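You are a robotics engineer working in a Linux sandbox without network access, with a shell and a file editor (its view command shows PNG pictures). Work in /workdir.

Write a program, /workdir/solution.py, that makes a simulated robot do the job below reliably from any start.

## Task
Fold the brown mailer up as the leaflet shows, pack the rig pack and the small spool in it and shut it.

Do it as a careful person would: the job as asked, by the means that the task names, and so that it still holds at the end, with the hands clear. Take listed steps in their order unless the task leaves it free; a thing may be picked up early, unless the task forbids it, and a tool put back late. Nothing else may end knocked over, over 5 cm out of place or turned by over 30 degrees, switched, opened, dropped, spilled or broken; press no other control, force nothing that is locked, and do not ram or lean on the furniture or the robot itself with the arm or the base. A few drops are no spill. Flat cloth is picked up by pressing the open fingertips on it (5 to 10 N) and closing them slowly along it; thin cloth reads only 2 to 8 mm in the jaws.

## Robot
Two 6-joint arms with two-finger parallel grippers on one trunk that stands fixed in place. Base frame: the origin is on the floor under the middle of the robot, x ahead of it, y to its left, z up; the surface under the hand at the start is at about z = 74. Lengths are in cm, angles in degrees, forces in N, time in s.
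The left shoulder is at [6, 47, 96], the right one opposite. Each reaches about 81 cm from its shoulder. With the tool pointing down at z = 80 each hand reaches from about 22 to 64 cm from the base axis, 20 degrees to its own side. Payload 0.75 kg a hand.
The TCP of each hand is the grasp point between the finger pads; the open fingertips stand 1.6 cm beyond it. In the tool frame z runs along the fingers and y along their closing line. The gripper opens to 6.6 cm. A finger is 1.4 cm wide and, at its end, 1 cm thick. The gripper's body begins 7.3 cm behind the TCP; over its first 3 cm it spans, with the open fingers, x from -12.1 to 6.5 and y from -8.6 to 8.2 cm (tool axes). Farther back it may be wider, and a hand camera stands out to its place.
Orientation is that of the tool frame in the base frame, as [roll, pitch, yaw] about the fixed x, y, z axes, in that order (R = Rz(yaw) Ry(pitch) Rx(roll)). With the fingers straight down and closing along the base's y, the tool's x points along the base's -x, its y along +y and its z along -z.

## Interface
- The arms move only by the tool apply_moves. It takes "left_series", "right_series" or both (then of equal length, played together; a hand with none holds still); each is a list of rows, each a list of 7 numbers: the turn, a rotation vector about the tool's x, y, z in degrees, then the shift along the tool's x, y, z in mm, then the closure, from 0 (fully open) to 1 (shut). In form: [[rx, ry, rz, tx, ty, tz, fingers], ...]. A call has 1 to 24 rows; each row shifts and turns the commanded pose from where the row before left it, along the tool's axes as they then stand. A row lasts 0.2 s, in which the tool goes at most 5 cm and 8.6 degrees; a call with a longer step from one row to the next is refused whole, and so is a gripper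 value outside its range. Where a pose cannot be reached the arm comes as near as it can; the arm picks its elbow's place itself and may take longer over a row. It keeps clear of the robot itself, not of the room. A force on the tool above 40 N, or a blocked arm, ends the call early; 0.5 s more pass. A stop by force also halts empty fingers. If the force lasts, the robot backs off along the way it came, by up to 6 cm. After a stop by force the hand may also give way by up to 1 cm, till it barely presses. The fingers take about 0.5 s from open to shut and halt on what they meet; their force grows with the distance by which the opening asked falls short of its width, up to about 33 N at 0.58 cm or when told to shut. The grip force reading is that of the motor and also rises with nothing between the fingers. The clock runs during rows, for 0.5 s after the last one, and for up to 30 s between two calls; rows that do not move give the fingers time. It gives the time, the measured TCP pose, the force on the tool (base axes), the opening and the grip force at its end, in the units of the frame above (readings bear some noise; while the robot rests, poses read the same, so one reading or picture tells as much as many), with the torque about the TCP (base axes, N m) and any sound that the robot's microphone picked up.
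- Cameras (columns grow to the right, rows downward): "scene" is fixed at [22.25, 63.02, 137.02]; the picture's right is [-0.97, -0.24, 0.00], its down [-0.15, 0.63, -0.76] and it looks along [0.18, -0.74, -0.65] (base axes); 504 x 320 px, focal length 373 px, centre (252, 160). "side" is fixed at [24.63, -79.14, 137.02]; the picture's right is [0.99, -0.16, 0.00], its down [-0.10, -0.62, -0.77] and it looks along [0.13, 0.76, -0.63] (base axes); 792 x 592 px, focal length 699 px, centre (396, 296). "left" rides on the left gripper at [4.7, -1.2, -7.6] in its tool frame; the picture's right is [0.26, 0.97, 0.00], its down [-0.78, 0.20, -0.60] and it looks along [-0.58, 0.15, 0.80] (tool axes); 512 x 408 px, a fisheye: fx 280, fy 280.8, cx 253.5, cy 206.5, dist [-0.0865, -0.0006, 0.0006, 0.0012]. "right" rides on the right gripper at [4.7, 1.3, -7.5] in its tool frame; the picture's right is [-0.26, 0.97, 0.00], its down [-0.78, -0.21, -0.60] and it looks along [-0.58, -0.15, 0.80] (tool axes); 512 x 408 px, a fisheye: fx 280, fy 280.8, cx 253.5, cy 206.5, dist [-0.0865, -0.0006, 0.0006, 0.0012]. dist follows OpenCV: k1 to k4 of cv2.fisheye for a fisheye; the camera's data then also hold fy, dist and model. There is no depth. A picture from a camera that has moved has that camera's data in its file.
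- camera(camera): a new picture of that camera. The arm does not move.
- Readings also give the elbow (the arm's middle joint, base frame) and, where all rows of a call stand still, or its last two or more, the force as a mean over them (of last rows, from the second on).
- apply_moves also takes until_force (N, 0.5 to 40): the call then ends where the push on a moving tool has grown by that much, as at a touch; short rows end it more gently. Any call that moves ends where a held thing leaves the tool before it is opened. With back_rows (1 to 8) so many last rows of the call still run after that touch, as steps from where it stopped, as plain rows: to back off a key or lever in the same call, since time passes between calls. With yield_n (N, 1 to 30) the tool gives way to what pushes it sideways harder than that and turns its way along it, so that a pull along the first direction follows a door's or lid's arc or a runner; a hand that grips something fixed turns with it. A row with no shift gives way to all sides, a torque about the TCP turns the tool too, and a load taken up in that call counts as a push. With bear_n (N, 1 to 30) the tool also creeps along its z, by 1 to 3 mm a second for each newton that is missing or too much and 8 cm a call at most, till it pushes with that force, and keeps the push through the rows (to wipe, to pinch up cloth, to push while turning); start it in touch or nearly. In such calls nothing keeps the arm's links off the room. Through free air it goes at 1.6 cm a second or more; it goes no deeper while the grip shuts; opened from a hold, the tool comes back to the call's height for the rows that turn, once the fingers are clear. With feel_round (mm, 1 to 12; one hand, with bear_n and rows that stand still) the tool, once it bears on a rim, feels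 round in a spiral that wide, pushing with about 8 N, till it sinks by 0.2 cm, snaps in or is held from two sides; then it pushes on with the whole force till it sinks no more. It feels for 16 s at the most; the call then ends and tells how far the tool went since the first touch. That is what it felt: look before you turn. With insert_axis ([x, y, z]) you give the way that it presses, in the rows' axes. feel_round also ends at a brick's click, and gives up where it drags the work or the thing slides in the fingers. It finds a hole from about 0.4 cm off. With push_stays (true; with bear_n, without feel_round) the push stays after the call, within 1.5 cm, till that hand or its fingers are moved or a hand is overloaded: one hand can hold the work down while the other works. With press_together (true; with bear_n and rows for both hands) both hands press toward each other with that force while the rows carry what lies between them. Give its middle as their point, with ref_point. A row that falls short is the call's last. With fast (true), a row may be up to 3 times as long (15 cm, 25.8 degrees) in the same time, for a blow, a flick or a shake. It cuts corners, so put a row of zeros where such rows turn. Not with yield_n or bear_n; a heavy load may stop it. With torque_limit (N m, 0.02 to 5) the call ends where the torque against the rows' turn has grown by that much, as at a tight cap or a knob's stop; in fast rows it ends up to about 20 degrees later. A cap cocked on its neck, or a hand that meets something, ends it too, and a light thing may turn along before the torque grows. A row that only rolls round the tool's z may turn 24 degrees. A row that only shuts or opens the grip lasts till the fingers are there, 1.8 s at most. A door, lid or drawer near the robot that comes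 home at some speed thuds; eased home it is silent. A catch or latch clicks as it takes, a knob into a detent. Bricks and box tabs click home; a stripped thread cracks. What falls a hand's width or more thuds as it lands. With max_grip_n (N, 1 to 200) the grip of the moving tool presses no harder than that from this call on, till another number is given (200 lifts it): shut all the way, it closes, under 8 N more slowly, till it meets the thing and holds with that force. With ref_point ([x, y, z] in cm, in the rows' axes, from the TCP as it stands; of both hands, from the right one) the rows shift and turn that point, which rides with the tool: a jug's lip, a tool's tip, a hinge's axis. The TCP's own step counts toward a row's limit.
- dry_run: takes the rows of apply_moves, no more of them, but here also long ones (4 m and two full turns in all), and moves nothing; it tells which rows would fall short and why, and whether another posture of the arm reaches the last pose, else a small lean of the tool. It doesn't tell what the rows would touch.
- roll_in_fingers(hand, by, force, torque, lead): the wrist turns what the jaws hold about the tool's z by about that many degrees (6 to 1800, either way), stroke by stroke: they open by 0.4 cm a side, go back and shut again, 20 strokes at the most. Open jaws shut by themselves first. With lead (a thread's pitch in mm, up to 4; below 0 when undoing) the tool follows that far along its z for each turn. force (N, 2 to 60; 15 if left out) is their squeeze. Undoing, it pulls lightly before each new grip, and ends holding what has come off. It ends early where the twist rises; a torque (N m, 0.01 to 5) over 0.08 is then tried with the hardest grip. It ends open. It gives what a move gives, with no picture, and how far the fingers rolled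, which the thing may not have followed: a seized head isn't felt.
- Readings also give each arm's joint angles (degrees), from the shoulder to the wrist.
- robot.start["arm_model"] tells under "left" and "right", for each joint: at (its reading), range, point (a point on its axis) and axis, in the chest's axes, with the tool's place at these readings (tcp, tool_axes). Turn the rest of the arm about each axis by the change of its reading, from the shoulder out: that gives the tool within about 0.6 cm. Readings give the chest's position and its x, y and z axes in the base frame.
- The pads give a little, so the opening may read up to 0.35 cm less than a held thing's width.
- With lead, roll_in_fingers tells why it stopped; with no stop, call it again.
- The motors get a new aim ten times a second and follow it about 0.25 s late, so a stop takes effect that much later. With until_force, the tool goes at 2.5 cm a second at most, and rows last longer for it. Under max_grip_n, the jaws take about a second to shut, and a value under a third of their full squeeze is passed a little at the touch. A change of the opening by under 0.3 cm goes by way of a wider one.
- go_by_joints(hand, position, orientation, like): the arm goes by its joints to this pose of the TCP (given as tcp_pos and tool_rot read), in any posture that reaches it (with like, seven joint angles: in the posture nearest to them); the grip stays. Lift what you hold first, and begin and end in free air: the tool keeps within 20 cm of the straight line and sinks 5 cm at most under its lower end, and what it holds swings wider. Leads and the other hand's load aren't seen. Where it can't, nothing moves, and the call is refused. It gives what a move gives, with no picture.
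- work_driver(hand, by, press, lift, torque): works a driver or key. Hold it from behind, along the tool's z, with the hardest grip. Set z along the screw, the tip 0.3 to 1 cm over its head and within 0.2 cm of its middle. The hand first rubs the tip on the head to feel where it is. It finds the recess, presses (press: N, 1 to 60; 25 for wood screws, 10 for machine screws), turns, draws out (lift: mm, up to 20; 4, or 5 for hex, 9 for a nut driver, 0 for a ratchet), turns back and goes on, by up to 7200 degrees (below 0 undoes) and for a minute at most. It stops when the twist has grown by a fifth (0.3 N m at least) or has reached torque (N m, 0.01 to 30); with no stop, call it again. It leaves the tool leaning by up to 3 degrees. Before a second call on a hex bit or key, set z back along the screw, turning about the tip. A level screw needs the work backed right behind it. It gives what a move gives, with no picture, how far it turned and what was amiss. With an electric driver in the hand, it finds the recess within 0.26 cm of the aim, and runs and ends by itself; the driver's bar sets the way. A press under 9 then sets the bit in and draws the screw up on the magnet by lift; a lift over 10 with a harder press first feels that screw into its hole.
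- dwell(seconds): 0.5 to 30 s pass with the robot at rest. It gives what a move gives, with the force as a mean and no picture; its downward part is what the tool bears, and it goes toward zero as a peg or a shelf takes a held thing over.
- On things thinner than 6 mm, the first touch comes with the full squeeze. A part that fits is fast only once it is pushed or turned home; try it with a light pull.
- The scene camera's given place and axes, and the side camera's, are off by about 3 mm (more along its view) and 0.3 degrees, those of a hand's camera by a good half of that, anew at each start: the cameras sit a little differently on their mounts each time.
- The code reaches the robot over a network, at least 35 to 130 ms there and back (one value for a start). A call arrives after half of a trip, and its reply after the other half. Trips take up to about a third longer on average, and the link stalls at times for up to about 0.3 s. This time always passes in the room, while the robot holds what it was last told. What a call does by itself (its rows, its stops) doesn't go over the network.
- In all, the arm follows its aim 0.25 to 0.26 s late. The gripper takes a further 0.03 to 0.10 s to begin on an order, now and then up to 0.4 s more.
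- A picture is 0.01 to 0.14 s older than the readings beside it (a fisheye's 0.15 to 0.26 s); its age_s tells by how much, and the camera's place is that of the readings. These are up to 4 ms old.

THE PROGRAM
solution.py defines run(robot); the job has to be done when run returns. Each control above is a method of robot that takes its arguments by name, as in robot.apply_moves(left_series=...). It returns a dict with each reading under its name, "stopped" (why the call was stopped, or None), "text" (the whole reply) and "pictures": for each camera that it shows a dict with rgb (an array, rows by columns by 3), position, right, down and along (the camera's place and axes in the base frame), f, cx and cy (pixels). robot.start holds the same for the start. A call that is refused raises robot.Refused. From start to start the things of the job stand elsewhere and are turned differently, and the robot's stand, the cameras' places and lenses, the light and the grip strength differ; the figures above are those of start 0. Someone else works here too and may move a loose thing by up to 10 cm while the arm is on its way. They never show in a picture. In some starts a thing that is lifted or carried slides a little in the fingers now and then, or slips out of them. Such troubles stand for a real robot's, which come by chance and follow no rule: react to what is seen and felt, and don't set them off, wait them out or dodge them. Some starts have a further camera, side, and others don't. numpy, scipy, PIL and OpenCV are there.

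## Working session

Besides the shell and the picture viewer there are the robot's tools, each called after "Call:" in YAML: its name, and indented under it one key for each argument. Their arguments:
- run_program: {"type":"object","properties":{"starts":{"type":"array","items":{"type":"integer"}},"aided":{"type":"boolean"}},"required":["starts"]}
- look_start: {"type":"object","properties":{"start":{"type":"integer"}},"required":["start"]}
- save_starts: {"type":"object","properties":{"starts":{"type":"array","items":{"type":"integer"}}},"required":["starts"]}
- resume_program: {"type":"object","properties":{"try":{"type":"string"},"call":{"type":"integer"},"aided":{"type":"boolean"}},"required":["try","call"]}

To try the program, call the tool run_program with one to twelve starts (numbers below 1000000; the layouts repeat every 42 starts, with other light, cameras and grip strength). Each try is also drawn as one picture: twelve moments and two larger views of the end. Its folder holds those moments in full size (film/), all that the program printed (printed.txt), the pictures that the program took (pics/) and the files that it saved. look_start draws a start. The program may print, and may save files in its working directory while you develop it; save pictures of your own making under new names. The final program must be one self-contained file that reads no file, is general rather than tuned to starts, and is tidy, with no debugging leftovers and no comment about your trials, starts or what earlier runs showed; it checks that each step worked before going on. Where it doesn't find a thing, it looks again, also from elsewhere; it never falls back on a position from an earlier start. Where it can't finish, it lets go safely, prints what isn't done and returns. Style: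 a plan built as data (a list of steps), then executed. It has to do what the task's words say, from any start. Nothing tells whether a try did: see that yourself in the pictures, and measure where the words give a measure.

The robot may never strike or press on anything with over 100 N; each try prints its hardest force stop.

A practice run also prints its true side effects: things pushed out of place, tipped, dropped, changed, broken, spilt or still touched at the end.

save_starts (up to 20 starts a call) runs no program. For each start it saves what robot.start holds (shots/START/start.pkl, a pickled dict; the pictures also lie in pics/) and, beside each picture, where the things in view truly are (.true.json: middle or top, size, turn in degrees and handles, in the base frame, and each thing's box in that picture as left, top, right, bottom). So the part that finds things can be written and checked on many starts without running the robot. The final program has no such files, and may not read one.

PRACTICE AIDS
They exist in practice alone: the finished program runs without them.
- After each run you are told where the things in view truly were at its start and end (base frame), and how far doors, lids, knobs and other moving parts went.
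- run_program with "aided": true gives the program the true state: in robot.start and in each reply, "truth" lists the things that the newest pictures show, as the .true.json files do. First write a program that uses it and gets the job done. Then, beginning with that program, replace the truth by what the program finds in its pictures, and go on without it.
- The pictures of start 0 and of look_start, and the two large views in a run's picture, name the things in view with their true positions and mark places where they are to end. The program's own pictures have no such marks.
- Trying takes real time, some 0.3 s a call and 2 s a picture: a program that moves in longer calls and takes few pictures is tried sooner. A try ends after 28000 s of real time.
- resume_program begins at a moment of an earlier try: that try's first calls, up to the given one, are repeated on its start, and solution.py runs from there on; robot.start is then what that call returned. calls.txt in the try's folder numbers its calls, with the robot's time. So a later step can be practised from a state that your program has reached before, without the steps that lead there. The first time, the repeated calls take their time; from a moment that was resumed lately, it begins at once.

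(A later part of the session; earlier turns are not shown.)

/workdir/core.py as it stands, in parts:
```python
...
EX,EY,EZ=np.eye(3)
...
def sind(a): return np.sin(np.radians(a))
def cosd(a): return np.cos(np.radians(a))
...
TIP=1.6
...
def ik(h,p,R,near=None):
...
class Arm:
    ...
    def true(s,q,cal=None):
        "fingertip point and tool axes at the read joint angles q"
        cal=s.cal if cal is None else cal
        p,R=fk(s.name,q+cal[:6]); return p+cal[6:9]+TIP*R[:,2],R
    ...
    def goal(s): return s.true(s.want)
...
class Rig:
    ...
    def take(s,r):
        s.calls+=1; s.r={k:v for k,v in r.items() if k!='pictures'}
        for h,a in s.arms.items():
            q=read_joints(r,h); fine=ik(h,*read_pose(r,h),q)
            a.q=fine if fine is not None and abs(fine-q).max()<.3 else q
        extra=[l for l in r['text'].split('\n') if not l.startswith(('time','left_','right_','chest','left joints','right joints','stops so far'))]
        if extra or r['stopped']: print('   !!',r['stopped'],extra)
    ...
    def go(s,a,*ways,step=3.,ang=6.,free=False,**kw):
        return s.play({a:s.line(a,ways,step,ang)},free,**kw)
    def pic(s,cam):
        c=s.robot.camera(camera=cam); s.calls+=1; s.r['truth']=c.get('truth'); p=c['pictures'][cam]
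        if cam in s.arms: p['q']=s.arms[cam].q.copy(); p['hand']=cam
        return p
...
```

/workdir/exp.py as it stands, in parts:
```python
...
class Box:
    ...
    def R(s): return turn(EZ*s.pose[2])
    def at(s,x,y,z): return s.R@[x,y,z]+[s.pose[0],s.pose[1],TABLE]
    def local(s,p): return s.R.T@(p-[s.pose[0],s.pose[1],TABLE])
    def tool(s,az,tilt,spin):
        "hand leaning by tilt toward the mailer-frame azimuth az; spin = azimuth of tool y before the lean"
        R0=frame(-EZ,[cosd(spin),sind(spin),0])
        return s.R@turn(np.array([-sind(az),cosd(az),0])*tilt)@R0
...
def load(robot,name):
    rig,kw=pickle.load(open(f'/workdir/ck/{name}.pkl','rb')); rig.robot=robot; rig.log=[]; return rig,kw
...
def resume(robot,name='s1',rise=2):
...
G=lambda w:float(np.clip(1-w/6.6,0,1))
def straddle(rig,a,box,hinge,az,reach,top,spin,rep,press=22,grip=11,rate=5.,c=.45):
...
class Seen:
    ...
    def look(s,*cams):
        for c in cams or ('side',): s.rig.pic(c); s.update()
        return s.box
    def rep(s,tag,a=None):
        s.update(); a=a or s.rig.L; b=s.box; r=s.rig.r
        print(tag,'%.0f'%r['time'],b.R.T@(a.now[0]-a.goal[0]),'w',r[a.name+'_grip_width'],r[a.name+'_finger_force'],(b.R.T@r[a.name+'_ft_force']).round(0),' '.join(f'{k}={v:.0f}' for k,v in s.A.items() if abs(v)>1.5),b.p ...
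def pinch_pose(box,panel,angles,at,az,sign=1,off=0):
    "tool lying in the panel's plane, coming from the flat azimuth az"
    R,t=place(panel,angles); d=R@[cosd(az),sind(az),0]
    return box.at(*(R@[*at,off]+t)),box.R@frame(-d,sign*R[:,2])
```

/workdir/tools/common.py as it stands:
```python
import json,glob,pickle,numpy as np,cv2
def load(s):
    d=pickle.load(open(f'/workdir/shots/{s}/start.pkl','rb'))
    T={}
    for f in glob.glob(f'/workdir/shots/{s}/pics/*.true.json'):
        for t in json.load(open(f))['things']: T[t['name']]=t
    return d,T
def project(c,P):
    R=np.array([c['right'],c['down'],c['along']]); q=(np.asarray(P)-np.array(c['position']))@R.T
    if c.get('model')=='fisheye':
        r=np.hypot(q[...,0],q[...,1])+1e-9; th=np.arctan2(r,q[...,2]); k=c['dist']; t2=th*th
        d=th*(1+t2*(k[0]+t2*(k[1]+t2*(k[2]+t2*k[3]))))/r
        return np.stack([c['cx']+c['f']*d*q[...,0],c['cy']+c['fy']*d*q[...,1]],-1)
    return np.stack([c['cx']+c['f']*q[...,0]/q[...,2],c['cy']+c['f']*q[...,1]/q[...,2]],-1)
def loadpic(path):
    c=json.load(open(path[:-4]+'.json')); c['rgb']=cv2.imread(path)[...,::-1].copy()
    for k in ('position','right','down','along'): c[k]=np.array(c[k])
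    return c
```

View /workdir/start0/pics/000_side.png

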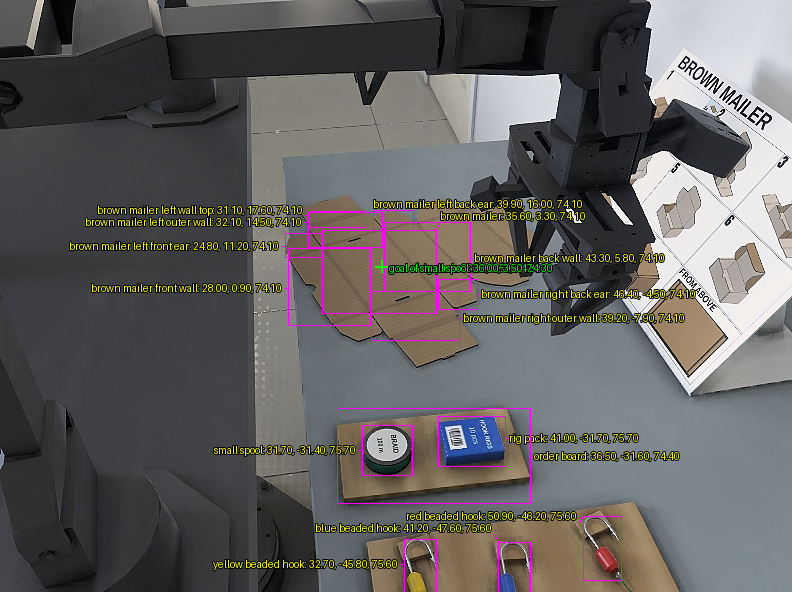

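View /workdir/runs/034_start0/film.png

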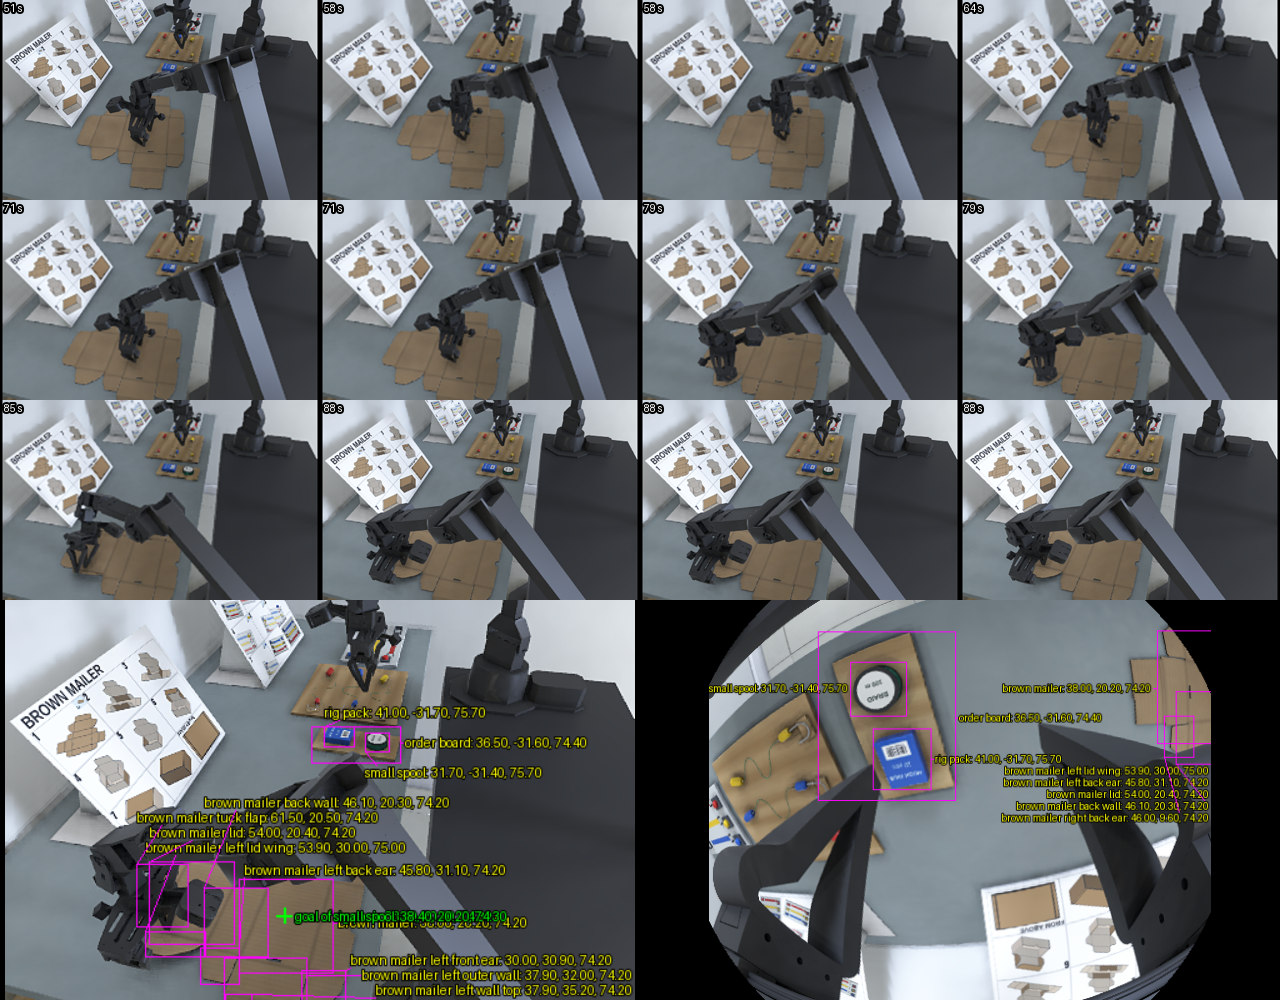

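```bash
cd /workdir; cat shots/0/pics/000_side.true.json | head -c 3000; ls runs/034_start0/pics | tail; tail -5 runs/034_start0/calls.txt | cut -c1-200; ls view | head -50; cat tools/mont.py
```

```text
{"time_s": 0.0, "things": [{"name": "brown mailer", "centre": [35.6, 3.3, 74.1], "size": [17.6, 10.3, 0.3], "yaw": -72.0, "tilt": 0, "foot_top_z": [74.0, 74.3], "box": [322, 230, 436, 313]}, {"name": "rig pack", "centre": [41.0, -31.7, 75.7], "size": [5.0, 6.5, 1.7], "yaw": -92.0, "tilt": 0, "foot_top_z": [74.9, 76.6], "box": [438, 416, 505, 466]}, {"name": "brown mailer inside", "top": [36.0, 3.5, 74.3], "size": [13.2, 7.6], "yaw": -72.0}, {"name": "small spool", "centre": [31.7, -31.4, 75.7], "size": [5.4, 5.4, 1.7], "yaw": -92.0, "tilt": 0, "foot_top_z": [74.9, 76.6], "box": [362, 425, 412, 475]}, {"name": "brown mailer back wall", "centre": [43.3, 5.8, 74.1], "moves": "turns", "axis": [0.3, -0.95, 0.0], "pivot": [40.5, 4.9, 74.1], "now": -0.0, "shut_open": [90.0, 0.0], "box": [384, 222, 470, 291]}, {"name": "brown mailer front wall", "centre": [28.0, 0.9, 74.1], "moves": "turns", "axis": [-0.3, 0.95, 0.0], "pivot": [30.7, 1.8, 74.1], "now": 0.0, "shut_open": [90.0, 0.0], "box": [288, 248, 370, 325]}, {"name": "brown mailer left outer wall", "centre": [32.1, 14.5, 74.1], "moves": "turns", "axis": [0.95, 0.3, 0.0], "pivot": [33.0, 11.8, 74.1], "now": -0.0, "shut_open": [90.0, 0.0], "box": [308, 212, 382, 247]}, {"name": "blue beaded hook", "centre": [41.2, -47.6, 75.6], "size": [6.7, 3.3, 1.4], "yaw": -96.0, "tilt": 0, "foot_top_z": [74.9, 76.3], "box": [498, 542, 530, 592]}, {"name": "brown mailer left back ear", "centre": [39.9, 16.0, 74.1], "handles": [[39.0, 17.5, 74.1]], "moves": "turns", "axis": [0.95, 0.3, 0.0], "pivot": [40.8, 13.9, 74.1], "now": 0.0, "shut_open":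 [90.0, 0.0], "box": [373, 210, 413, 230]}, {"name": "brown mailer left front ear", "centre": [24.8, 11.2, 74.1], "handles": [[24.7, 12.9, 74.1]], "moves": "turns", "axis": [0.95, 0.3, 0.0], "pivot": [25.3, 9.0, 74.1], "now": -0.0, "shut_open": [90.0, 0.0], "box": [285, 233, 321, 257]}, {"name": "red beaded hook", "centre": [50.9, -46.2, 75.6], "size": [6.7, 3.3, 1.4], "yaw": -76.0, "tilt": 0, "foot_top_z": [74.9, 76.3], "box": [583, 516, 621, 580]}, {"name": "brown mailer left wall top", "centre": [31.1, 17.6, 74.1], "moves": "turns", "axis": [0.95, 0.3, 0.0], "pivot": [31.2, 17.3, 74.1], "now": -0.0, "shut_open": [90.0, 0.0], "box": [309, 211, 365, 227]}, {"name": "yellow beaded hook", "centre": [32.7, -45.8, 75.6], "size": [6.7, 3.3, 1.4], "yaw": -82.0, "tilt": 0, "foot_top_z": [74.9, 76.3], "box": [404, 539, 436, 592]}, {"name": "brown mailer right outer wall", "centre": [39.2, -7.9, 74.1], "moves": "turns", "axis": [-0.95, -0.3, 0.0], "pivot": [38.3, -5.1, 74.1], "now": -0.0, "shut_open": [90.0, 0.0], "box": [371, 291, 459, 340]}, {"name": "order board", "centre": [36.5, -31.6, 74.4], "size": [10.0, 20.0, 0.9], "yaw": -92.0, "tilt": 0, "foot_top_z": [74.0, 74.9], "box": [337, 408, 530, 503]}, {"name": "brown mailer right back ear", "centre": [46.4, -4.5, 74.1], "handles": [[46.5, -6.3, 74.1]], "moves": "turns", "axis": [-0.95, -0.3, 0.0], "pivot": [45.9, -2.3, 74.1], "now"056_side.json
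056_side.png
061_side.json
061_side.png
066_side.json
066_side.png
074_scene.json
074_scene.png
075_side.json
075_side.png
54 82.7 s apply_moves
55 85.2 s apply_moves
56 87.8 s apply_moves
57 87.9 s camera
58 88.1 s camera
a.png
b.png
l.png
m1.png
m2.png
mean.npy
import sys,cv2,numpy as np
def mont(files,cols,out,scale=1.0,labels=None):
    ims=[cv2.imread(f) if isinstance(f,str) else f for f in files]
    h=max(i.shape[0] for i in ims); w=max(i.shape[1] for i in ims)
    rows=(len(ims)+cols-1)//cols
    M=np.zeros((rows*h,cols*w,3),np.uint8)
    for k,i in enumerate(ims):
        i=i.copy()
        if labels: cv2.putText(i,str(labels[k]),(4,18),0,0.6,(0,255,255),2)
        M[(k//cols)*h:(k//cols)*h+i.shape[0],(k%cols)*w:(k%cols)*w+i.shape[1]]=i
    if scale!=1: M=cv2.resize(M,None,fx=scale,fy=scale,interpolation=cv2.INTER_AREA if scale<1 else cv2.INTER_CUBIC)
    cv2.imwrite(out,M)
if __name__=='__main__':
    mont(sys.argv[4:],int(sys.argv[2]),sys.argv[1],float(sys.argv[3]),[f.split('/')[-1][:-4] for f in sys.argv[4:]])
```

```bash
cd /workdir; python3 -c "
import json,numpy as np
from exp import *
seen={}
for cam in ('side','scene','left'):
  d=json.load(open(f'shots/0/pics/000_{cam}.true.json'))
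  for t in d['things']: seen[t['name']]=t
b=Box([35.6,3.3,-72])
for n,t in seen.items():
  if 'mailer' in n: print(n,{k:(b.local(np.array(v)).round(1).tolist() if k in('centre','pivot') else [b.local(np.array(h)).round(1).tolist() for h in v] if k=='handles' else v) for k,v in t.items() if k not in('name','box','axis','moves')})
print(d.keys())
"; ls pics | head; ls start0
```

```text
brown mailer {'centre': [0.0, 0.0, 0.1], 'size': [17.6, 10.3, 0.3], 'yaw': -72.0, 'tilt': 0, 'foot_top_z': [74.0, 74.3]}
brown mailer inside {'top': [36.0, 3.5, 74.3], 'size': [13.2, 7.6], 'yaw': -72.0}
brown mailer back wall {'centre': [0.0, 8.1, 0.1], 'pivot': [-0.0, 5.2, 0.1], 'now': -0.0, 'shut_open': [90.0, 0.0]}
brown mailer front wall {'centre': [-0.1, -8.0, 0.1], 'pivot': [-0.1, -5.1, 0.1], 'now': 0.0, 'shut_open': [90.0, 0.0]}
brown mailer left outer wall {'centre': [-11.7, 0.1, 0.1], 'pivot': [-8.9, 0.2, 0.1], 'now': -0.0, 'shut_open': [90.0, 0.0]}
brown mailer left back ear {'centre': [-10.7, 8.0, 0.1], 'handles': [[-12.5, 7.6, 0.1]], 'pivot': [-8.5, 8.2, 0.1], 'now': 0.0, 'shut_open': [90.0, 0.0]}
brown mailer left front ear {'centre': [-10.9, -7.8, 0.1], 'handles': [[-12.5, -7.4, 0.1]], 'pivot': [-8.6, -8.0, 0.1], 'now': -0.0, 'shut_open': [90.0, 0.0]}
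brown mailer left wall top {'centre': [-15.0, 0.1, 0.1], 'pivot': [-14.7, 0.1, 0.1], 'now': -0.0, 'shut_open': [90.0, 0.0]}
brown mailer right outer wall {'centre': [11.8, -0.0, 0.1], 'pivot': [8.8, -0.0, 0.1], 'now': -0.0, 'shut_open': [90.0, 0.0]}
brown mailer right back ear {'centre': [10.8, 7.9, 0.1], 'handles': [[12.5, 7.4, 0.1]], 'pivot': [8.5, 8.1, 0.1], 'now': 0.0, 'shut_open': [90.0, 0.0]}
dict_keys(['time_s', 'things'])
pics
```

View /workdir/runs/034_start0/pics/075_side.png

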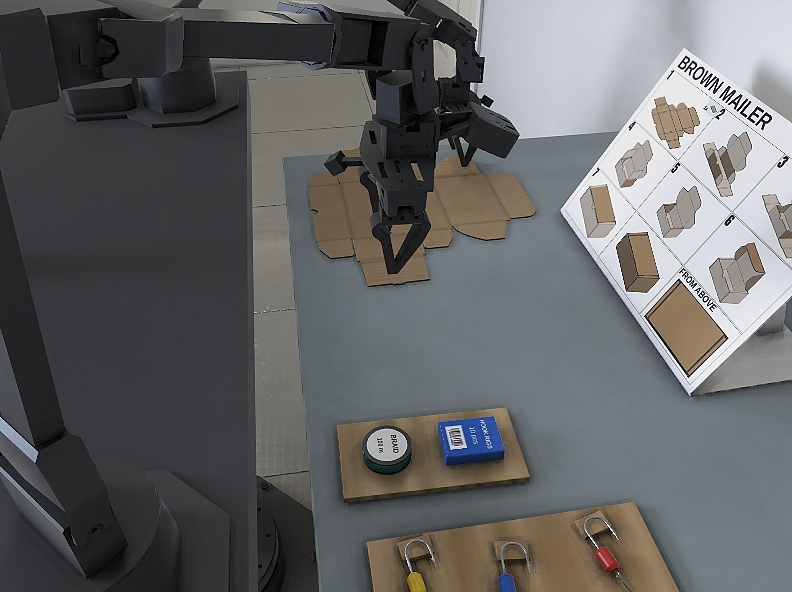

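```bash
cd /workdir; python3 -c "
import json,numpy as np
for s in range(42):
  seen={}
  for cam in ('side','scene','left','right'):
    d=json.load(open(f'shots/{s}/pics/000_{cam}.true.json'))
    for t in d['things']: seen[t['name']]=t
  f=lambda n:(' '.join('%5.0f'%v for v in seen[n]['centre'][:2])+'%5.0f'%seen[n].get('yaw',0)) if n in seen else ' '*16
  oth=[(n[:14],[round(v) for v in t['centre'][:2]]) for n,t in seen.items() if 'centre' in t and 'mailer' not in n and n not in('order board','rig pack','small spool') and t['centre'][1]>-22]
  print('%2d'%s,f('brown mailer'),'|',f('order board'),'|',f('rig pack'),'|',f('small spool'),oth)
"; cat tools/top.py
```

```text
 0    36     3  -72 |    36   -32  -92 |    41   -32  -92 |    32   -31  -92 []
 1    32    15 -107 |                  |    55   -22 -114 |    46   -18 -114 []
 2    32     2  -85 |                  |    48   -17  -14 |    46   -26  -14 []
 3    42     9  -62 |    50   -29   10 |    49   -25   10 |    50   -34   10 []
 4    31     7  -57 |                  |    48   -28   74 |    57   -31   74 []
 5    37    17  -69 |    40   -12 -111 |    44   -14 -111 |    36   -11 -111 []
 6    34    13  -96 |    37   -19   54 |    34   -16   54 |    41   -22   54 []
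 7    33    13  -73 |    34   -21 -104 |    38   -22 -104 |    29   -20 -104 []
 8    38     9  -60 |    42   -27 -103 |    47   -28 -103 |    38   -26 -103 []
 9    42    17  -67 |    46   -19  179 |    46   -24  179 |    46   -14  179 []
10    37    19 -121 |    43   -20   80 |    39   -19   80 |    48   -20   80 []
11    41    16  -96 |    42   -15  -85 |    47   -14  -85 |    38   -15  -85 []
12    33    20 -101 |    42   -13  -74 |    46   -11  -74 |    38   -14  -74 []
13    37    14  -76 |    39   -16  -98 |    44   -16  -98 |    35   -15  -98 []
14    33    14  -66 |    36   -18  -38 |    39   -14  -38 |    33   -22  -38 []
15    40    14  -63 |                  |    42   -15   35 |    48   -22   35 []
16    37    28  -79 |                  |    59    -6 -150 |    54     2 -150 []
17    30    13  -91 |                  |    51   -19  -77 |    42   -21  -77 []
18    34    11  -73 |                  |    55   -24 -110 |    47   -21 -110 []
19    36     8 -125 |                  |    54   -23   35 |    59   -31   35 []
20    34    10  -86 |    48   -27   32 |    46   -24   32 |    51   -32   32 []
21    34    16  -98 |                  |    48   -12  120 |    56    -7  120 []
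22    31     6 -117 |    46   -26 -121 |    50   -28 -121 |    42   -24 -121 []
23    31    26  -81 |    48    -9  110 |    44   -10  110 |    53    -7  110 []
24    36    11  -68 |                  |    50   -20  -45 |    43   -27  -45 []
25    37    12  -85 |    35   -20   -5 |    35   -15   -5 |    35   -24   -5 []
26    33    15 -103 |                  |    45   -23 -175 |    44   -14 -175 []
27    29    12  -13 |                  |    56   -13 -137 |    50    -7 -137 []
28    32     8  -98 |    34   -30 -103 |    38   -31 -103 |    29   -29 -103 []
29    35    15 -102 |                  |    46   -11    5 |    47   -20    5 []
30    40    15  -85 |    44   -18  158 |    42   -22  158 |    46   -13  158 []
31    36    12  -82 |    38   -25  -89 |    43   -25  -89 |    34   -25  -89 []
32    37    13  -60 |    46   -26  -99 |    50   -26  -99 |    41   -25  -99 []
33    34    25 -123 |    37    -9   17 |    36    -4   17 |    39   -13   17 []
34    38    18  -81 |                  |    51   -17  -81 |    42   -19  -81 []
35    34    15 -101 |    40   -21  102 |    35   -22  102 |    44   -20  102 []
36    31    28  -85 |    46    -9 -161 |    47   -13 -161 |    44    -4 -161 []
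37    41    21  -84 |                  |    51   -18  145 |    56   -10  145 []
38    38    10  -84 |                  |    46   -27  136 |    53   -20  136 []
39    33    21  -61 |                  |    41   -15   75 |    50   -18   75 []
40    35    20  -65 |    40   -11   74 |    35   -10   74 |    44   -12   74 []
41    40    26  -67 |                  |    47   -12 -141 |    42    -5 -141 []
import sys; sys.path.insert(0,'/workdir/tools'); sys.path.insert(0,'/workdir')
from common import *
import numpy as np, cv2
from core import OUT,turn
S=3.2; xs=np.arange(90,10,-1/S); ys=np.arange(60,-40,-1/S)
P=np.stack([*np.meshgrid(xs,ys,indexing='ij'),np.full((len(xs),len(ys)),74.)],-1)
tiles=[]
for s in map(int,sys.argv[2:]):
    st,T=load(s); best=None
    for cam in('scene','side'):
        c=dict(st['pictures'][cam]); uv=project(c,P).astype(np.float32); im=cv2.remap(np.ascontiguousarray(c['rgb']),uv[...,0],uv[...,1],cv2.INTER_LINEAR)
        if best is None: best=im
        else:
            use=im.astype(int).sum(-1)>np.maximum(230,0); dark=best.astype(int).sum(-1)<230
            best[use&dark]=im[use&dark]
    px=lambda x,y:(int((60-y)*S),int((90-x)*S))
    for x in range(20,90,10): cv2.line(best,px(x,60),px(x,57),(255,0,0))
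    cv2.line(best,px(18,60),px(18,-40),(255,0,0)); cv2.line(best,px(90,0),px(10,0),(0,0,255))
    m=T['brown mailer']; o=OUT@turn([0,0,m['yaw']])[:2,:2].T+m['centre'][:2]
    cv2.polylines(best,[np.array([px(*p) for p in o])],True,(255,255,0))
    cv2.putText(best,str(s),(3,14),0,.5,(255,0,255),2); tiles.append(best)
while len(tiles)%6: tiles.append(tiles[0]*0)
cv2.imwrite(sys.argv[1],np.vstack([np.hstack(tiles[i:i+6]) for i in range(0,len(tiles),6)])[...,::-1])
```

```bash
cd /workdir; python3 tools/top.py view/a.png 0 1 5 11 12 16 19 21 23 27 29 33 36 37 39 40 41 9
```

```text
(no output)
```

View /workdir/view/a.png

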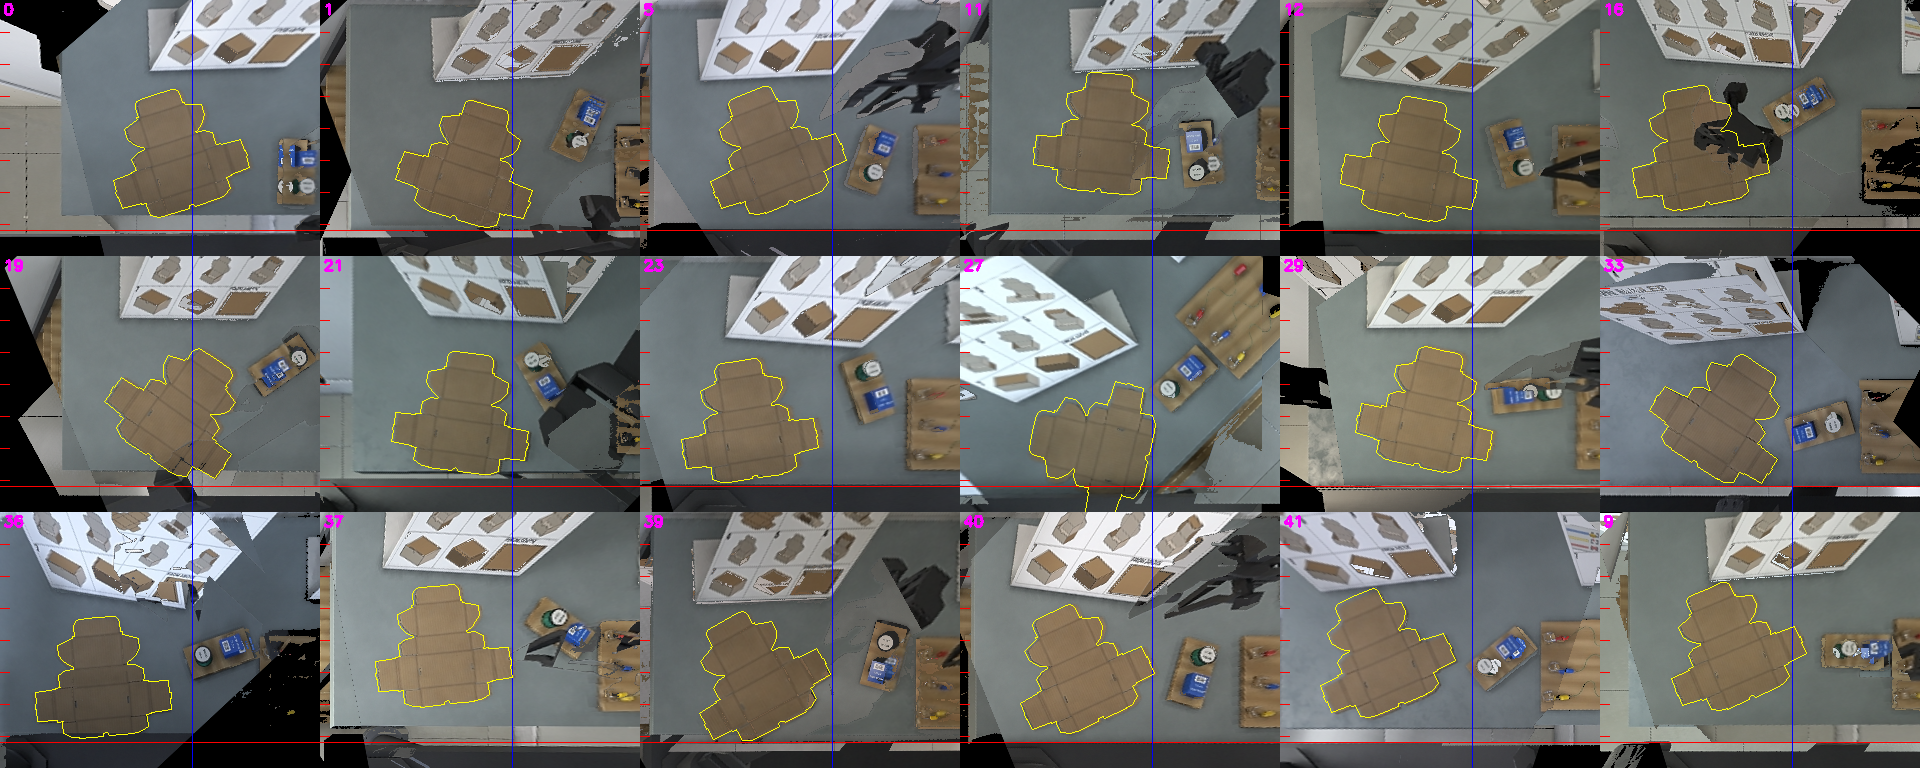

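```bash
cd /workdir
cat >> exp.py <<'E'
def straddle2(rig,a,box,hinge,az,length,phi,top,spin,rep,press=22,grip=11,c=.5,end=90,back=15):
    "lift by the edge, then turn back while squeezing"
    n=box.R@[cosd(az),sind(az),0]; H=box.at(*hinge,0); reach=length*cosd(phi)
    def pose(th,w):
        Rt=box.tool(az,th,spin); u=n*cosd(th)-EZ*sind(th)
        if th>=0: return H+(c+.85)*n+.3*EZ-(w/2+.85)*u,Rt
        return H+c*n+max(.3,(w+.85)*sind(-th))*EZ-w/2*u,Rt
    def way(th,w,F,g,up=0,**k):
        p,Rt=pose(th,w); return dict(p=p+up*EZ,R=Rt,push=-F*EZ,grip=g,**k)
    w0=min(6.6,reach+c+.8)
    rig.go(a,way(-3,w0,0,G(w0),max(1.5,6.3-reach)),way(-3,w0,0,G(w0),.6),way(-2.5,w0,press,G(w0),rows=3),max_grip_n=200); rep('flat')
    w=reach+c-.3; g=G(w-1.1)
    rig.go(a,way(-2.5,w,press,g,rows=2),max_grip_n=grip); rep('squeeze')
    w=rig.r[a.name+'_grip_width']
    rig.go(a,*[way(th,w-.012*th,press,g) for th in np.arange(1,top+1,5.)]); rep('up')
    W=lambda th,f:(c+.85)*cosd(th)-.85+length*cosd(f-th)
    f0=phi+top+12
    for lo,hi in((0,.5),(.5,1)):
        ws=[]
        for k in np.linspace(lo,hi,6)[1:]:
            th=top+(back-top)*min(1,k*1.3); w=W(th,f0+(end-f0)*k); ws.append(way(th,w,press,G(w-.9)))
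        rig.go(a,*ws); rep('back')
    rig.take(rig.robot.dwell(seconds=2))
    rig.go(a,way(back,w,0,G(w-.9),.3,rows=2),way(5,w,0,G(5),.8),way(0,5,0,G(5),1.5),way(0,5,0,G(5),6),max_grip_n=200); rep('open')
E
cat > solution.py <<'E'
import sys; sys.path.insert(0,'/workdir')
from exp import *
def run(robot):
    rig=resume(robot); L,R=rig.L,rig.R
    S=Seen(rig); box=S.look()
    rig.go(L,(box.at(-11,7.6,6),box.tool(0,0,90),0),(box.at(-11,7.6,6),box.tool(0,0,180),0),free=True)
    straddle2(rig,L,box,(-8.5,7.6),0,4.8,0,41,180,S.rep)
    box=S.look('scene','side'); S.rep('look'); e=S.A['bearL']
    if e<35: return
    e0=max(e,50); at=(-10.3,8.4)
    P=lambda th,e,**k:pinch_pose(box,'bearL',dict(back=th,bearL=e),at,145,-1)
    p,Rt=P(0,e0)
    rig.go(L,(p-5*Rt[:,2],Rt,G(2.6)),(p,Rt),free=True); S.rep('fork'); rig.pic('scene')
    rig.go(L,dict(grip=1,rows=4)); S.rep('pinch')
    for lo,hi in((0,45),(45,90),(90,115),(115,130)):
        rig.go(L,*[P(th,e0*max(0,1-th/85)) for th in np.arange(lo+5,hi+1,5)]); S.look('scene','side'); S.rep(f'roll {hi}')
        if rig.r['stopped']: return
    rig.take(robot.dwell(seconds=3))
    rig.go(L,*[P(th,0) for th in (120,110,100,90,80)]); S.rep('back')
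    rig.go(L,dict(grip=G(2.5),rows=3)); p,Rt=L.goal; rig.go(L,(p-6*Rt[:,2],)); S.look('scene','side'); S.rep('end')
E
```

```text
(no output)
```

Call:
resume_program:
  try: "034_start0"
  call: 58
  aided: true

```text
start 0: the program ran to its end; ended at 111 s after 14 calls; force stops 0; side effects: none; picture: runs/035_start0/film.png
truly, at the start (base frame, cm): brown mailer middle [35.6, 3.3, 74.1], turned -72.0 degrees; rig pack middle [41.0, -31.7, 75.7], turned -92.0 degrees; brown mailer inside top [36.0, 3.5, 74.3], turned -72.0 degrees; small spool middle [31.7, -31.4, 75.7], turned -92.0 degrees; brown mailer back wall middle [43.3, 5.8, 74.1], turned to -0.0 degrees (shut 90.0, open 0.0); brown mailer front wall middle [28.0, 0.9, 74.1], turned to 0.0 degrees (shut 90.0, open 0.0); brown mailer left outer wall middle [32.1, 14.5, 74.1], turned to -0.0 degrees (shut 90.0, open 0.0); blue beaded hook middle [41.2, -47.6, 75.6], turned -96.0 degrees; brown mailer left back ear middle [39.9, 16.0, 74.1], turned to 0.0 degrees (shut 90.0, open 0.0); brown mailer left front ear middle [24.8, 11.2, 74.1], turned to -0.0 degrees (shut 90.0, open 0.0); red beaded hook middle [50.9, -46.2, 75.6], turned -76.0 degrees; brown mailer left wall top middle [31.1, 17.6, 74.1], turned to -0.0 degrees (shut 90.0, open 0.0); yellow beaded hook middle [32.7, -45.8, 75.6], turned -82.0 degrees; brown mailer right outer wall middle [39.2, -7.9, 74.1], turned to -0.0 degrees (shut 90.0, open 0.0); order board middle [36.5, -31.6, 74.4], turned -92.0 degrees; brown mailer right back ear middle [46.4, -4.5, 74.1], turned to 0.0 degrees (shut 90.0, open 0.0)
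truly, at the end (base frame, cm): brown mailer middle [38.3, 15.8, 74.2], turned -89.0 degrees; rig pack middle [41.0, -31.7, 75.7], turned -92.0 degrees; brown mailer inside top [38.7, 15.8, 74.3], turned -89.0 degrees; small spool middle [31.7, -31.4, 75.7], turned -92.0 degrees; brown mailer left back ear middle [46.0, 26.7, 74.6], turned to 11.6 degrees (shut 90.0, open 0.0); brown mailer left wall top middle [38.0, 30.8, 74.2], turned to -0.0 degrees (shut 90.0, open 0.0); brown mailer left inner wall middle [38.0, 34.0, 74.2], turned to 0.0 degrees (shut 90.0, open 0.0); brown mailer left outer wall middle [38.1, 27.6, 74.2], turned to 0.2 degrees (shut 90.0, open 0.0); brown mailer left lid wing middle [54.1, 25.8, 75.0], turned to 23.2 degrees (shut 90.0, open 0.0); brown mailer back wall middle [46.4, 16.0, 74.2], turned to -0.0 degrees (shut 90.0, open 0.0); brown mailer left front ear middle [30.2, 26.4, 74.2], turned to 0.2 degrees (shut 90.0, open 0.0); brown mailer lid middle [54.3, 16.2, 74.2], turned to 0.0 degrees (shut 90.0, open 0.0); brown mailer tuck flap middle [61.8, 16.3, 74.2], turned to 0.3 degrees (shut 90.0, open 0.0); brown mailer front wall middle [30.3, 15.7, 74.2], turned to 0.1 degrees (shut 90.0, open 0.0); order board middle [36.5, -31.6, 74.4], turned -92.0 degrees; brown mailer right back ear middle [46.5, 5.3, 74.2], turned to 0.4 degrees (shut 90.0, open 0.0)
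truly, parts that move: brown mailer back wall turns from 90 (shut) to 0 (open) degrees: -0 at the start, -0.2 to 0.1 on the way, -0 at the end; brown mailer front wall turns from 90 (shut) to 0 (open) degrees: 0 at the start, 0 to 0.2 on the way, 0.1 at the end; brown mailer left outer wall turns from 90 (shut) to 0 (open) degrees: -0 at the start, -0 to 0.2 on the way, 0.2 at the end; brown mailer left back ear turns from 90 (shut) to 0 (open) degrees: 0 at the start, 0 to 54.5 on the way, 11.6 at the end; brown mailer left front ear turns from 90 (shut) to 0 (open) degrees: -0 at the start, -0 to 0.2 on the way, 0.2 at the end; brown mailer left wall top turns from 90 (shut) to 0 (open) degrees: -0 at the start, -0 to -0 on the way, -0 at the end; brown mailer right outer wall turns from 90 (shut) to 0 (open) degrees: -0 at the start, -0 to 0.4 on the way, 0.1 at the end; brown mailer right back ear turns from 90 (shut) to 0 (open) degrees: 0 at the start, 0 to 0.4 on the way, 0.4 at the end
flat 99 [-0.1  -0.16 -0.02] w 6.08 0.1 [-2. -2. 23.] wingL=23 [ 38.1  20.6 -89. ] 
squeeze 100 [-0.73 -0.15 -0.03] w 5.65 4.5 [-5. -4. 19.] wingL=23 [ 38.1  20.8 -89. ] 
up 102 [-0.29 -0.08 -0.14] w 4.64 7.0 [-5. -3. 17.] wingL=23 bearL=54 [ 38.1  20.8 -89. ] 
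back 105 [-0.97  0.12  0.18] w 4.74 10.9 [-7. -1. 24.] wingL=23 bearL=32 [ 38.2  20.6 -89. ] 
back 106 [-1.16  0.34  0.33] w 4.8 13.6 [-10.  -0.  25.] wingL=23 bearL=21 [ 38.4  19.8 -89. ] 
open 111 [ 0.07 -0.01 -0.09] w 5.02 0.2 [-1. -2. -1.] wingL=23 bearL=12 [ 38.3  15.8 -89. ] 
look 111 [ 0.07 -0.01 -0.09] w 5.02 0.2 [-1. -2. -1.] wingL=23 bearL=12 [ 38.3  15.8 -89. ]
```

```bash
cd /workdir
cat > solution.py <<'E'
import sys; sys.path.insert(0,'/workdir')
from exp import *
def run(robot):
    rig=resume(robot); L,R=rig.L,rig.R
    S=Seen(rig); box=S.look()
    rig.go(L,(box.at(-11,7.6,6),box.tool(0,0,90),0),(box.at(-11,7.6,6),box.tool(0,0,180),0),free=True)
    e=0
    for i in range(3):
        straddle(rig,L,box,(-8.5,7.6),0,4.8*cosd(e)+(.5 if i else 0),41,180,S.rep,c=.5+(.5 if i else 0))
        rig.go(L,(L.goal[0]+4*EZ,),max_grip_n=200)
        box=S.look('scene','side'); S.rep('look'); e=S.A['bearL']
        if e>35: break
    if e<35: return
    e0=max(e,50); at=(-10.3,8.4)
    P=lambda th,e,**k:pinch_pose(box,'bearL',dict(back=th,bearL=e),at,145,-1)
    p,Rt=P(0,e0)
    rig.go(L,(p-5*Rt[:,2],Rt,G(2.6)),(p,Rt),free=True); S.rep('fork'); rig.pic('scene')
    rig.go(L,dict(grip=1,rows=4)); S.rep('pinch')
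    for lo,hi in((0,45),(45,90),(90,115),(115,130)):
        rig.go(L,*[P(th,e0*max(0,1-th/85)) for th in np.arange(lo+5,hi+1,5)]); S.look('scene','side'); S.rep(f'roll {hi}')
        if rig.r['stopped']: return
    rig.take(robot.dwell(seconds=3))
    rig.go(L,*[P(th,0) for th in (120,110,100,90,80)]); S.rep('back')
    rig.go(L,dict(grip=G(2.5),rows=3)); p,Rt=L.goal; rig.go(L,(p-6*Rt[:,2],)); S.look('scene','side'); S.rep('end')
E
```

```text
(no output)
```

Call:
resume_program:
  try: "034_start0"
  call: 58
  aided: true

```text
start 0: the program crashed; ended at 126 s after 28 calls; force stops 0; side effects: post box left back ear is still touched; picture: runs/036_start0/film.png
truly, at the start (base frame, cm): brown mailer middle [35.6, 3.3, 74.1], turned -72.0 degrees; rig pack middle [41.0, -31.7, 75.7], turned -92.0 degrees; brown mailer inside top [36.0, 3.5, 74.3], turned -72.0 degrees; small spool middle [31.7, -31.4, 75.7], turned -92.0 degrees; brown mailer back wall middle [43.3, 5.8, 74.1], turned to -0.0 degrees (shut 90.0, open 0.0); brown mailer front wall middle [28.0, 0.9, 74.1], turned to 0.0 degrees (shut 90.0, open 0.0); brown mailer left outer wall middle [32.1, 14.5, 74.1], turned to -0.0 degrees (shut 90.0, open 0.0); blue beaded hook middle [41.2, -47.6, 75.6], turned -96.0 degrees; brown mailer left back ear middle [39.9, 16.0, 74.1], turned to 0.0 degrees (shut 90.0, open 0.0); brown mailer left front ear middle [24.8, 11.2, 74.1], turned to -0.0 degrees (shut 90.0, open 0.0); red beaded hook middle [50.9, -46.2, 75.6], turned -76.0 degrees; brown mailer left wall top middle [31.1, 17.6, 74.1], turned to -0.0 degrees (shut 90.0, open 0.0); yellow beaded hook middle [32.7, -45.8, 75.6], turned -82.0 degrees; brown mailer right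 outer wall middle [39.2, -7.9, 74.1], turned to -0.0 degrees (shut 90.0, open 0.0); order board middle [36.5, -31.6, 74.4], turned -92.0 degrees; brown mailer right back ear middle [46.4, -4.5, 74.1], turned to 0.0 degrees (shut 90.0, open 0.0)
truly, at the end (base frame, cm): brown mailer middle [38.8, 18.3, 74.2], turned -90.0 degrees; rig pack middle [41.0, -31.7, 75.7], turned -92.0 degrees; brown mailer inside top [39.2, 18.3, 74.3], turned -90.0 degrees; small spool middle [31.7, -31.4, 75.7], turned -92.0 degrees; brown mailer left back ear middle [44.0, 29.0, 76.9], turned to 0.2 degrees (shut 90.0, open 0.0); brown mailer left lid wing middle [43.4, 27.9, 85.0], turned to 23.3 degrees (shut 90.0, open 0.0); brown mailer left outer wall middle [38.8, 30.0, 74.2], turned to 0.2 degrees (shut 90.0, open 0.0); brown mailer left wall top middle [38.9, 33.2, 74.2], turned to -0.0 degrees (shut 90.0, open 0.0); brown mailer left inner wall middle [38.9, 36.4, 74.2], turned to 0.0 degrees (shut 90.0, open 0.0); brown mailer back wall middle [44.0, 18.2, 77.1], turned to 88.5 degrees (shut 90.0, open 0.0); brown mailer lid middle [44.2, 18.2, 85.0], turned to 0.2 degrees (shut 90.0, open 0.0); brown mailer left front ear middle [30.9, 29.0, 74.2], turned to 0.1 degrees (shut 90.0, open 0.0); brown mailer tuck flap middle [44.4, 18.2, 92.5], turned to 0.3 degrees (shut 90.0, open 0.0); brown mailer front wall middle [30.8, 18.3, 74.2], turned to 0.3 degrees (shut 90.0, open 0.0); brown mailer right lid wing middle [44.1, 8.4, 85.0], turned to 0.4 degrees (shut 90.0, open 0.0); brown mailer right back ear middle [43.9, 7.5, 76.9], turned to 0.5 degrees (shut 90.0, open 0.0)
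truly, parts that move: brown mailer back wall turns from 90 (shut) to 0 (open) degrees: -0 at the start, -0.2 to 88.5 on the way, 88.5 at the end; brown mailer front wall turns from 90 (shut) to 0 (open) degrees: 0 at the start, 0 to 0.3 on the way, 0.3 at the end; brown mailer left outer wall turns from 90 (shut) to 0 (open) degrees: -0 at the start, -0 to 0.2 on the way, 0.2 at the end; brown mailer left back ear turns from 90 (shut) to 0 (open) degrees: 0 at the start, 0 to 85 on the way, 0.2 at the end; brown mailer left front ear turns from 90 (shut) to 0 (open) degrees: -0 at the start, -0 to 0.1 on the way, 0.1 at the end; brown mailer left wall top turns from 90 (shut) to 0 (open) degrees: -0 at the start, -0 to -0 on the way, -0 at the end; brown mailer right outer wall turns from 90 (shut) to 0 (open) degrees: -0 at the start, -0 to -0 on the way, -0 at the end; brown mailer right back ear turns from 90 (shut) to 0 (open) degrees: 0 at the start, 0 to 0.5 on the way, 0.5 at the end
flat 99 [-0.11 -0.16  0.  ] w 6.05 0.1 [-1. -1. 18.] wingL=23 [ 38.   20.6 -89. ] 
squeeze 100 [-0.8  -0.13 -0.03] w 5.59 4.1 [-6. -5. 20.] wingL=23 [ 38.1  20.9 -89. ] 
up 103 [-0.47 -0.05 -0.14] w 4.45 8.2 [-8. -2. 17.] wingL=23 bearL=53 [ 38.1  20.9 -89. ] 
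open 106 [-0.05  0.04  0.01] w 6.63 0.0 [ 2.  4. -1.] wingL=23 bearL=24 [ 38.3  19.7 -89. ] 
look 107 [-0.02  0.07  0.03] w 6.63 0.0 [-1. -0. -2.] wingL=23 bearL=24 [ 38.3  19.7 -89. ] 
flat 109 [-0.18 -0.22  0.01] w 6.63 0.1 [ 1. -0. 16.] wingL=23 bearL=24 [ 38.3  19.7 -89. ] 
squeeze 110 [-0.83 -0.18 -0.04] w 5.81 0.1 [-6. -3. 17.] wingL=23 bearL=24 [ 38.4  20.  -89. ] 
up 112 [ 0.02 -0.13 -0.51] w 3.97 0.0 [-2.  1. 12.] wingL=23 bearL=85 [ 38.4  20.  -89. ] 
open 115 [-0.01  0.06  0.02] w 6.65 0.1 [ 2.  3. -1.] wingL=23 bearL=41 [ 38.4  18.7 -90. ] 
look 116 [ 0.08  0.07 -0.05] w 6.65 0.0 [ 0. -0. -1.] wingL=23 bearL=41 [ 38.4  18.7 -90. ] 
fork 119 [0.04 0.08 0.17] w 2.62 0.0 [ 0.  6. -2.] wingL=23 bearL=41 [ 38.4  18.7 -90. ] 
pinch 121 [ 0.1  -0.07  0.01] w 0.17 32.4 [-1. -2.  4.] wingL=23 bearL=50 [ 38.2  18.4 -91. ] 
roll 45 123 [ 0.15 -0.01  0.16] w 0.18 33.2 [1. 2. 2.] wingL=23 bearL=24 back=43 [ 38.5  18.3 -90. ] 
roll 90 126 [0.17 0.06 0.32] w 0.18 33.0 [0. 1. 4.] wingL=23 back=88 [ 38.8  18.3 -90. ] 
Traceback (most recent call last):
  File "solution.py", line 20, in run
    rig.go(L,*[P(th,e0*max(0,1-th/85)) for th in np.arange(lo+5,hi+1,5)]); S.look('scene','side'); S.rep(f'roll {hi}')
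    ~~~~~~^^^^^^^^^^^^^^^^^^^^^^^^^^^^^^^^^^^^^^^^^^^^^^^^^^^^^^^^^^^^^^^
  File "/workdir/core.py", line 156, in go
    return s.play({a:s.line(a,ways,step,ang)},free,**kw)
                     ~~~~~~^^^^^^^^^^^^^^^^^
  File "/workdir/core.py", line 120, in line
    if q is None: raise RuntimeError(f'{a.name} out of reach {p+(p1-p)*i/n}')
                  ^^^^^^^^^^^^^^^^^^^^^^^^^^^^^^^^^^^^^^^^^^^^^^^^^^^^^^^^^^^
RuntimeError: left out of reach [42.44 29.   77.2 ]
```

```bash
cd /workdir
python3 -c "
from exp import *
box=Box([38.4,18.7,-90]); q=None
old,kw=pickle.load(open('ck/s1.pkl','rb')); print(old.L.cal,old.R.cal)
for gam in (25,35,45):
  q=None
  for th in (0,20,45,70,90,100,110,120,133):
    p,R=pinch_pose(box,'bearL',dict(back=th,bearL=50*max(0,1-th/85)),(-10.3,8.4),180-gam,-1)
    q=ik('left',p-TIP*R[:,2],R,q); print(gam,th,q)
import pickle
print({h:[(j['range']) for j in v['joints']] if 'joints' in v else v for h,v in pickle.load(open('shots/0/start.pkl','rb'))['arm_model'].items() if h=='left'})
"
```

```text
[-0.33  0.07 -0.06 -1.46 -0.6   0.98 -0.86 -0.37  0.03 -0.02 -0.06 -0.01] [-0.54 -0.17  0.44  2.55 -1.48 -3.85 -0.07 -0.58  0.05  0.06  0.02 -0.07]
25 0 [  6.94  51.98  78.01  39.77  79.7  -20.35]
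25 20 [  3.88  43.95  95.14  52.37  66.11 -50.54]
25 45 [  0.32  41.79 106.35  68.62  63.2  -92.6 ]
25 70 [  -1.92   43.69  109.15   74.86   67.94 -128.36]
25 90 [  -2.36   43.37  111.68   76.82   68.44 -153.06]
25 100 [  -2.51   42.08  116.59   82.48   66.42 -167.65]
25 110 [ -2.66  41.77 120.91  88.71  65.82 177.05]
25 120 [ -2.83  42.51 124.5   94.98  66.79 161.43]
25 133 [ -3.05  45.09 127.81 102.24  70.35 141.48]
35 0 [  7.8   59.69  64.67  36.9   93.2  -16.11]
35 20 [  5.35  48.64  84.56  44.01  76.18 -42.67]
35 45 [  2.59  42.17  99.54  56.35  65.61 -80.77]
35 70 [   0.8    40.13  107.18   65.43   63.02 -118.29]
35 90 [   0.5    37.8   113.39   71.75   59.6  -146.02]
35 100 [   0.54   35.84  119.65   80.52   56.05 -162.42]
35 110 [  0.59  35.17 125.23  90.84  54.8  179.5 ]
35 120 [  0.64  35.98 129.94 101.51  56.37 160.76]
35 133 [  0.7   39.41 134.37 113.46  62.58 137.59]
45 0 [  8.96  69.16  48.42  35.96 107.79 -11.63]
45 20 [  7.11  54.46  72.88  37.99  87.44 -36.82]
45 45 [  5.19  43.81  91.91  45.53  70.55 -70.66]
45 70 [   4.07   37.73  104.3    54.59   60.15 -106.97]
45 90 [   4.19   33.15  114.03   64.27   51.52 -136.33]
45 100 [   4.58   30.45  121.49   76.27   45.68 -154.46]
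45 110 [   5.03   29.28  128.23   92.15   43.13 -176.47]
45 120 [  5.55  29.99 133.99 109.33  45.2  160.  ]
45 133 [  6.29  34.12 139.52 127.35  54.85 133.08]
{'left': {'at': [54.78, 31.37, 0.0, 51.65, -0.02, 97.86, 54.71], 'range': [[-175.0, 175.0], [-104.0, 70.0], [0.0, 0.0], [2.0, 178.0], [-175.0, 175.0], [-105.0, 126.0], [-175.0, 175.0]], 'point': [[6.0, 47.0, -4.8], [6.0, 47.0, 0.0], [6.0, 47.0, 0.0], [17.94, 30.09, 22.52], [29.39, 13.87, 24.95], [35.11, 5.76, 26.16], [35.02, 5.89, 15.69]], 'axis': [[0.0, 0.0, -1.0], [0.817, 0.5767, 0.0], [0.0, 0.0, 0.0], [0.817, 0.5767, 0.0], [-0.5724, 0.8109, -0.1216], [0.8169, 0.5767, 0.0003], [0.0085, -0.0126, 0.9999]], 'slides': [False, False, False, False, False, False, False], 'tcp': [34.95, 6.01, 6.19], 'tool_axes': [[-1.0, 0.0003, 0.0077], [0.0004, 0.9999, 0.0126], [-0.0077, 0.0126, -0.9999]]}}
```

```bash
cd /workdir; ls runs/036_start0/pics | tail -8; python3 tools/mont.py view/a.png 2 1.5 $(ls runs/036_start0/pics/*scene.png | tail -4)
```

```text
104_scene.json
104_scene.png
105_side.json
105_side.png
107_scene.json
107_scene.png
108_side.json
108_side.png
```

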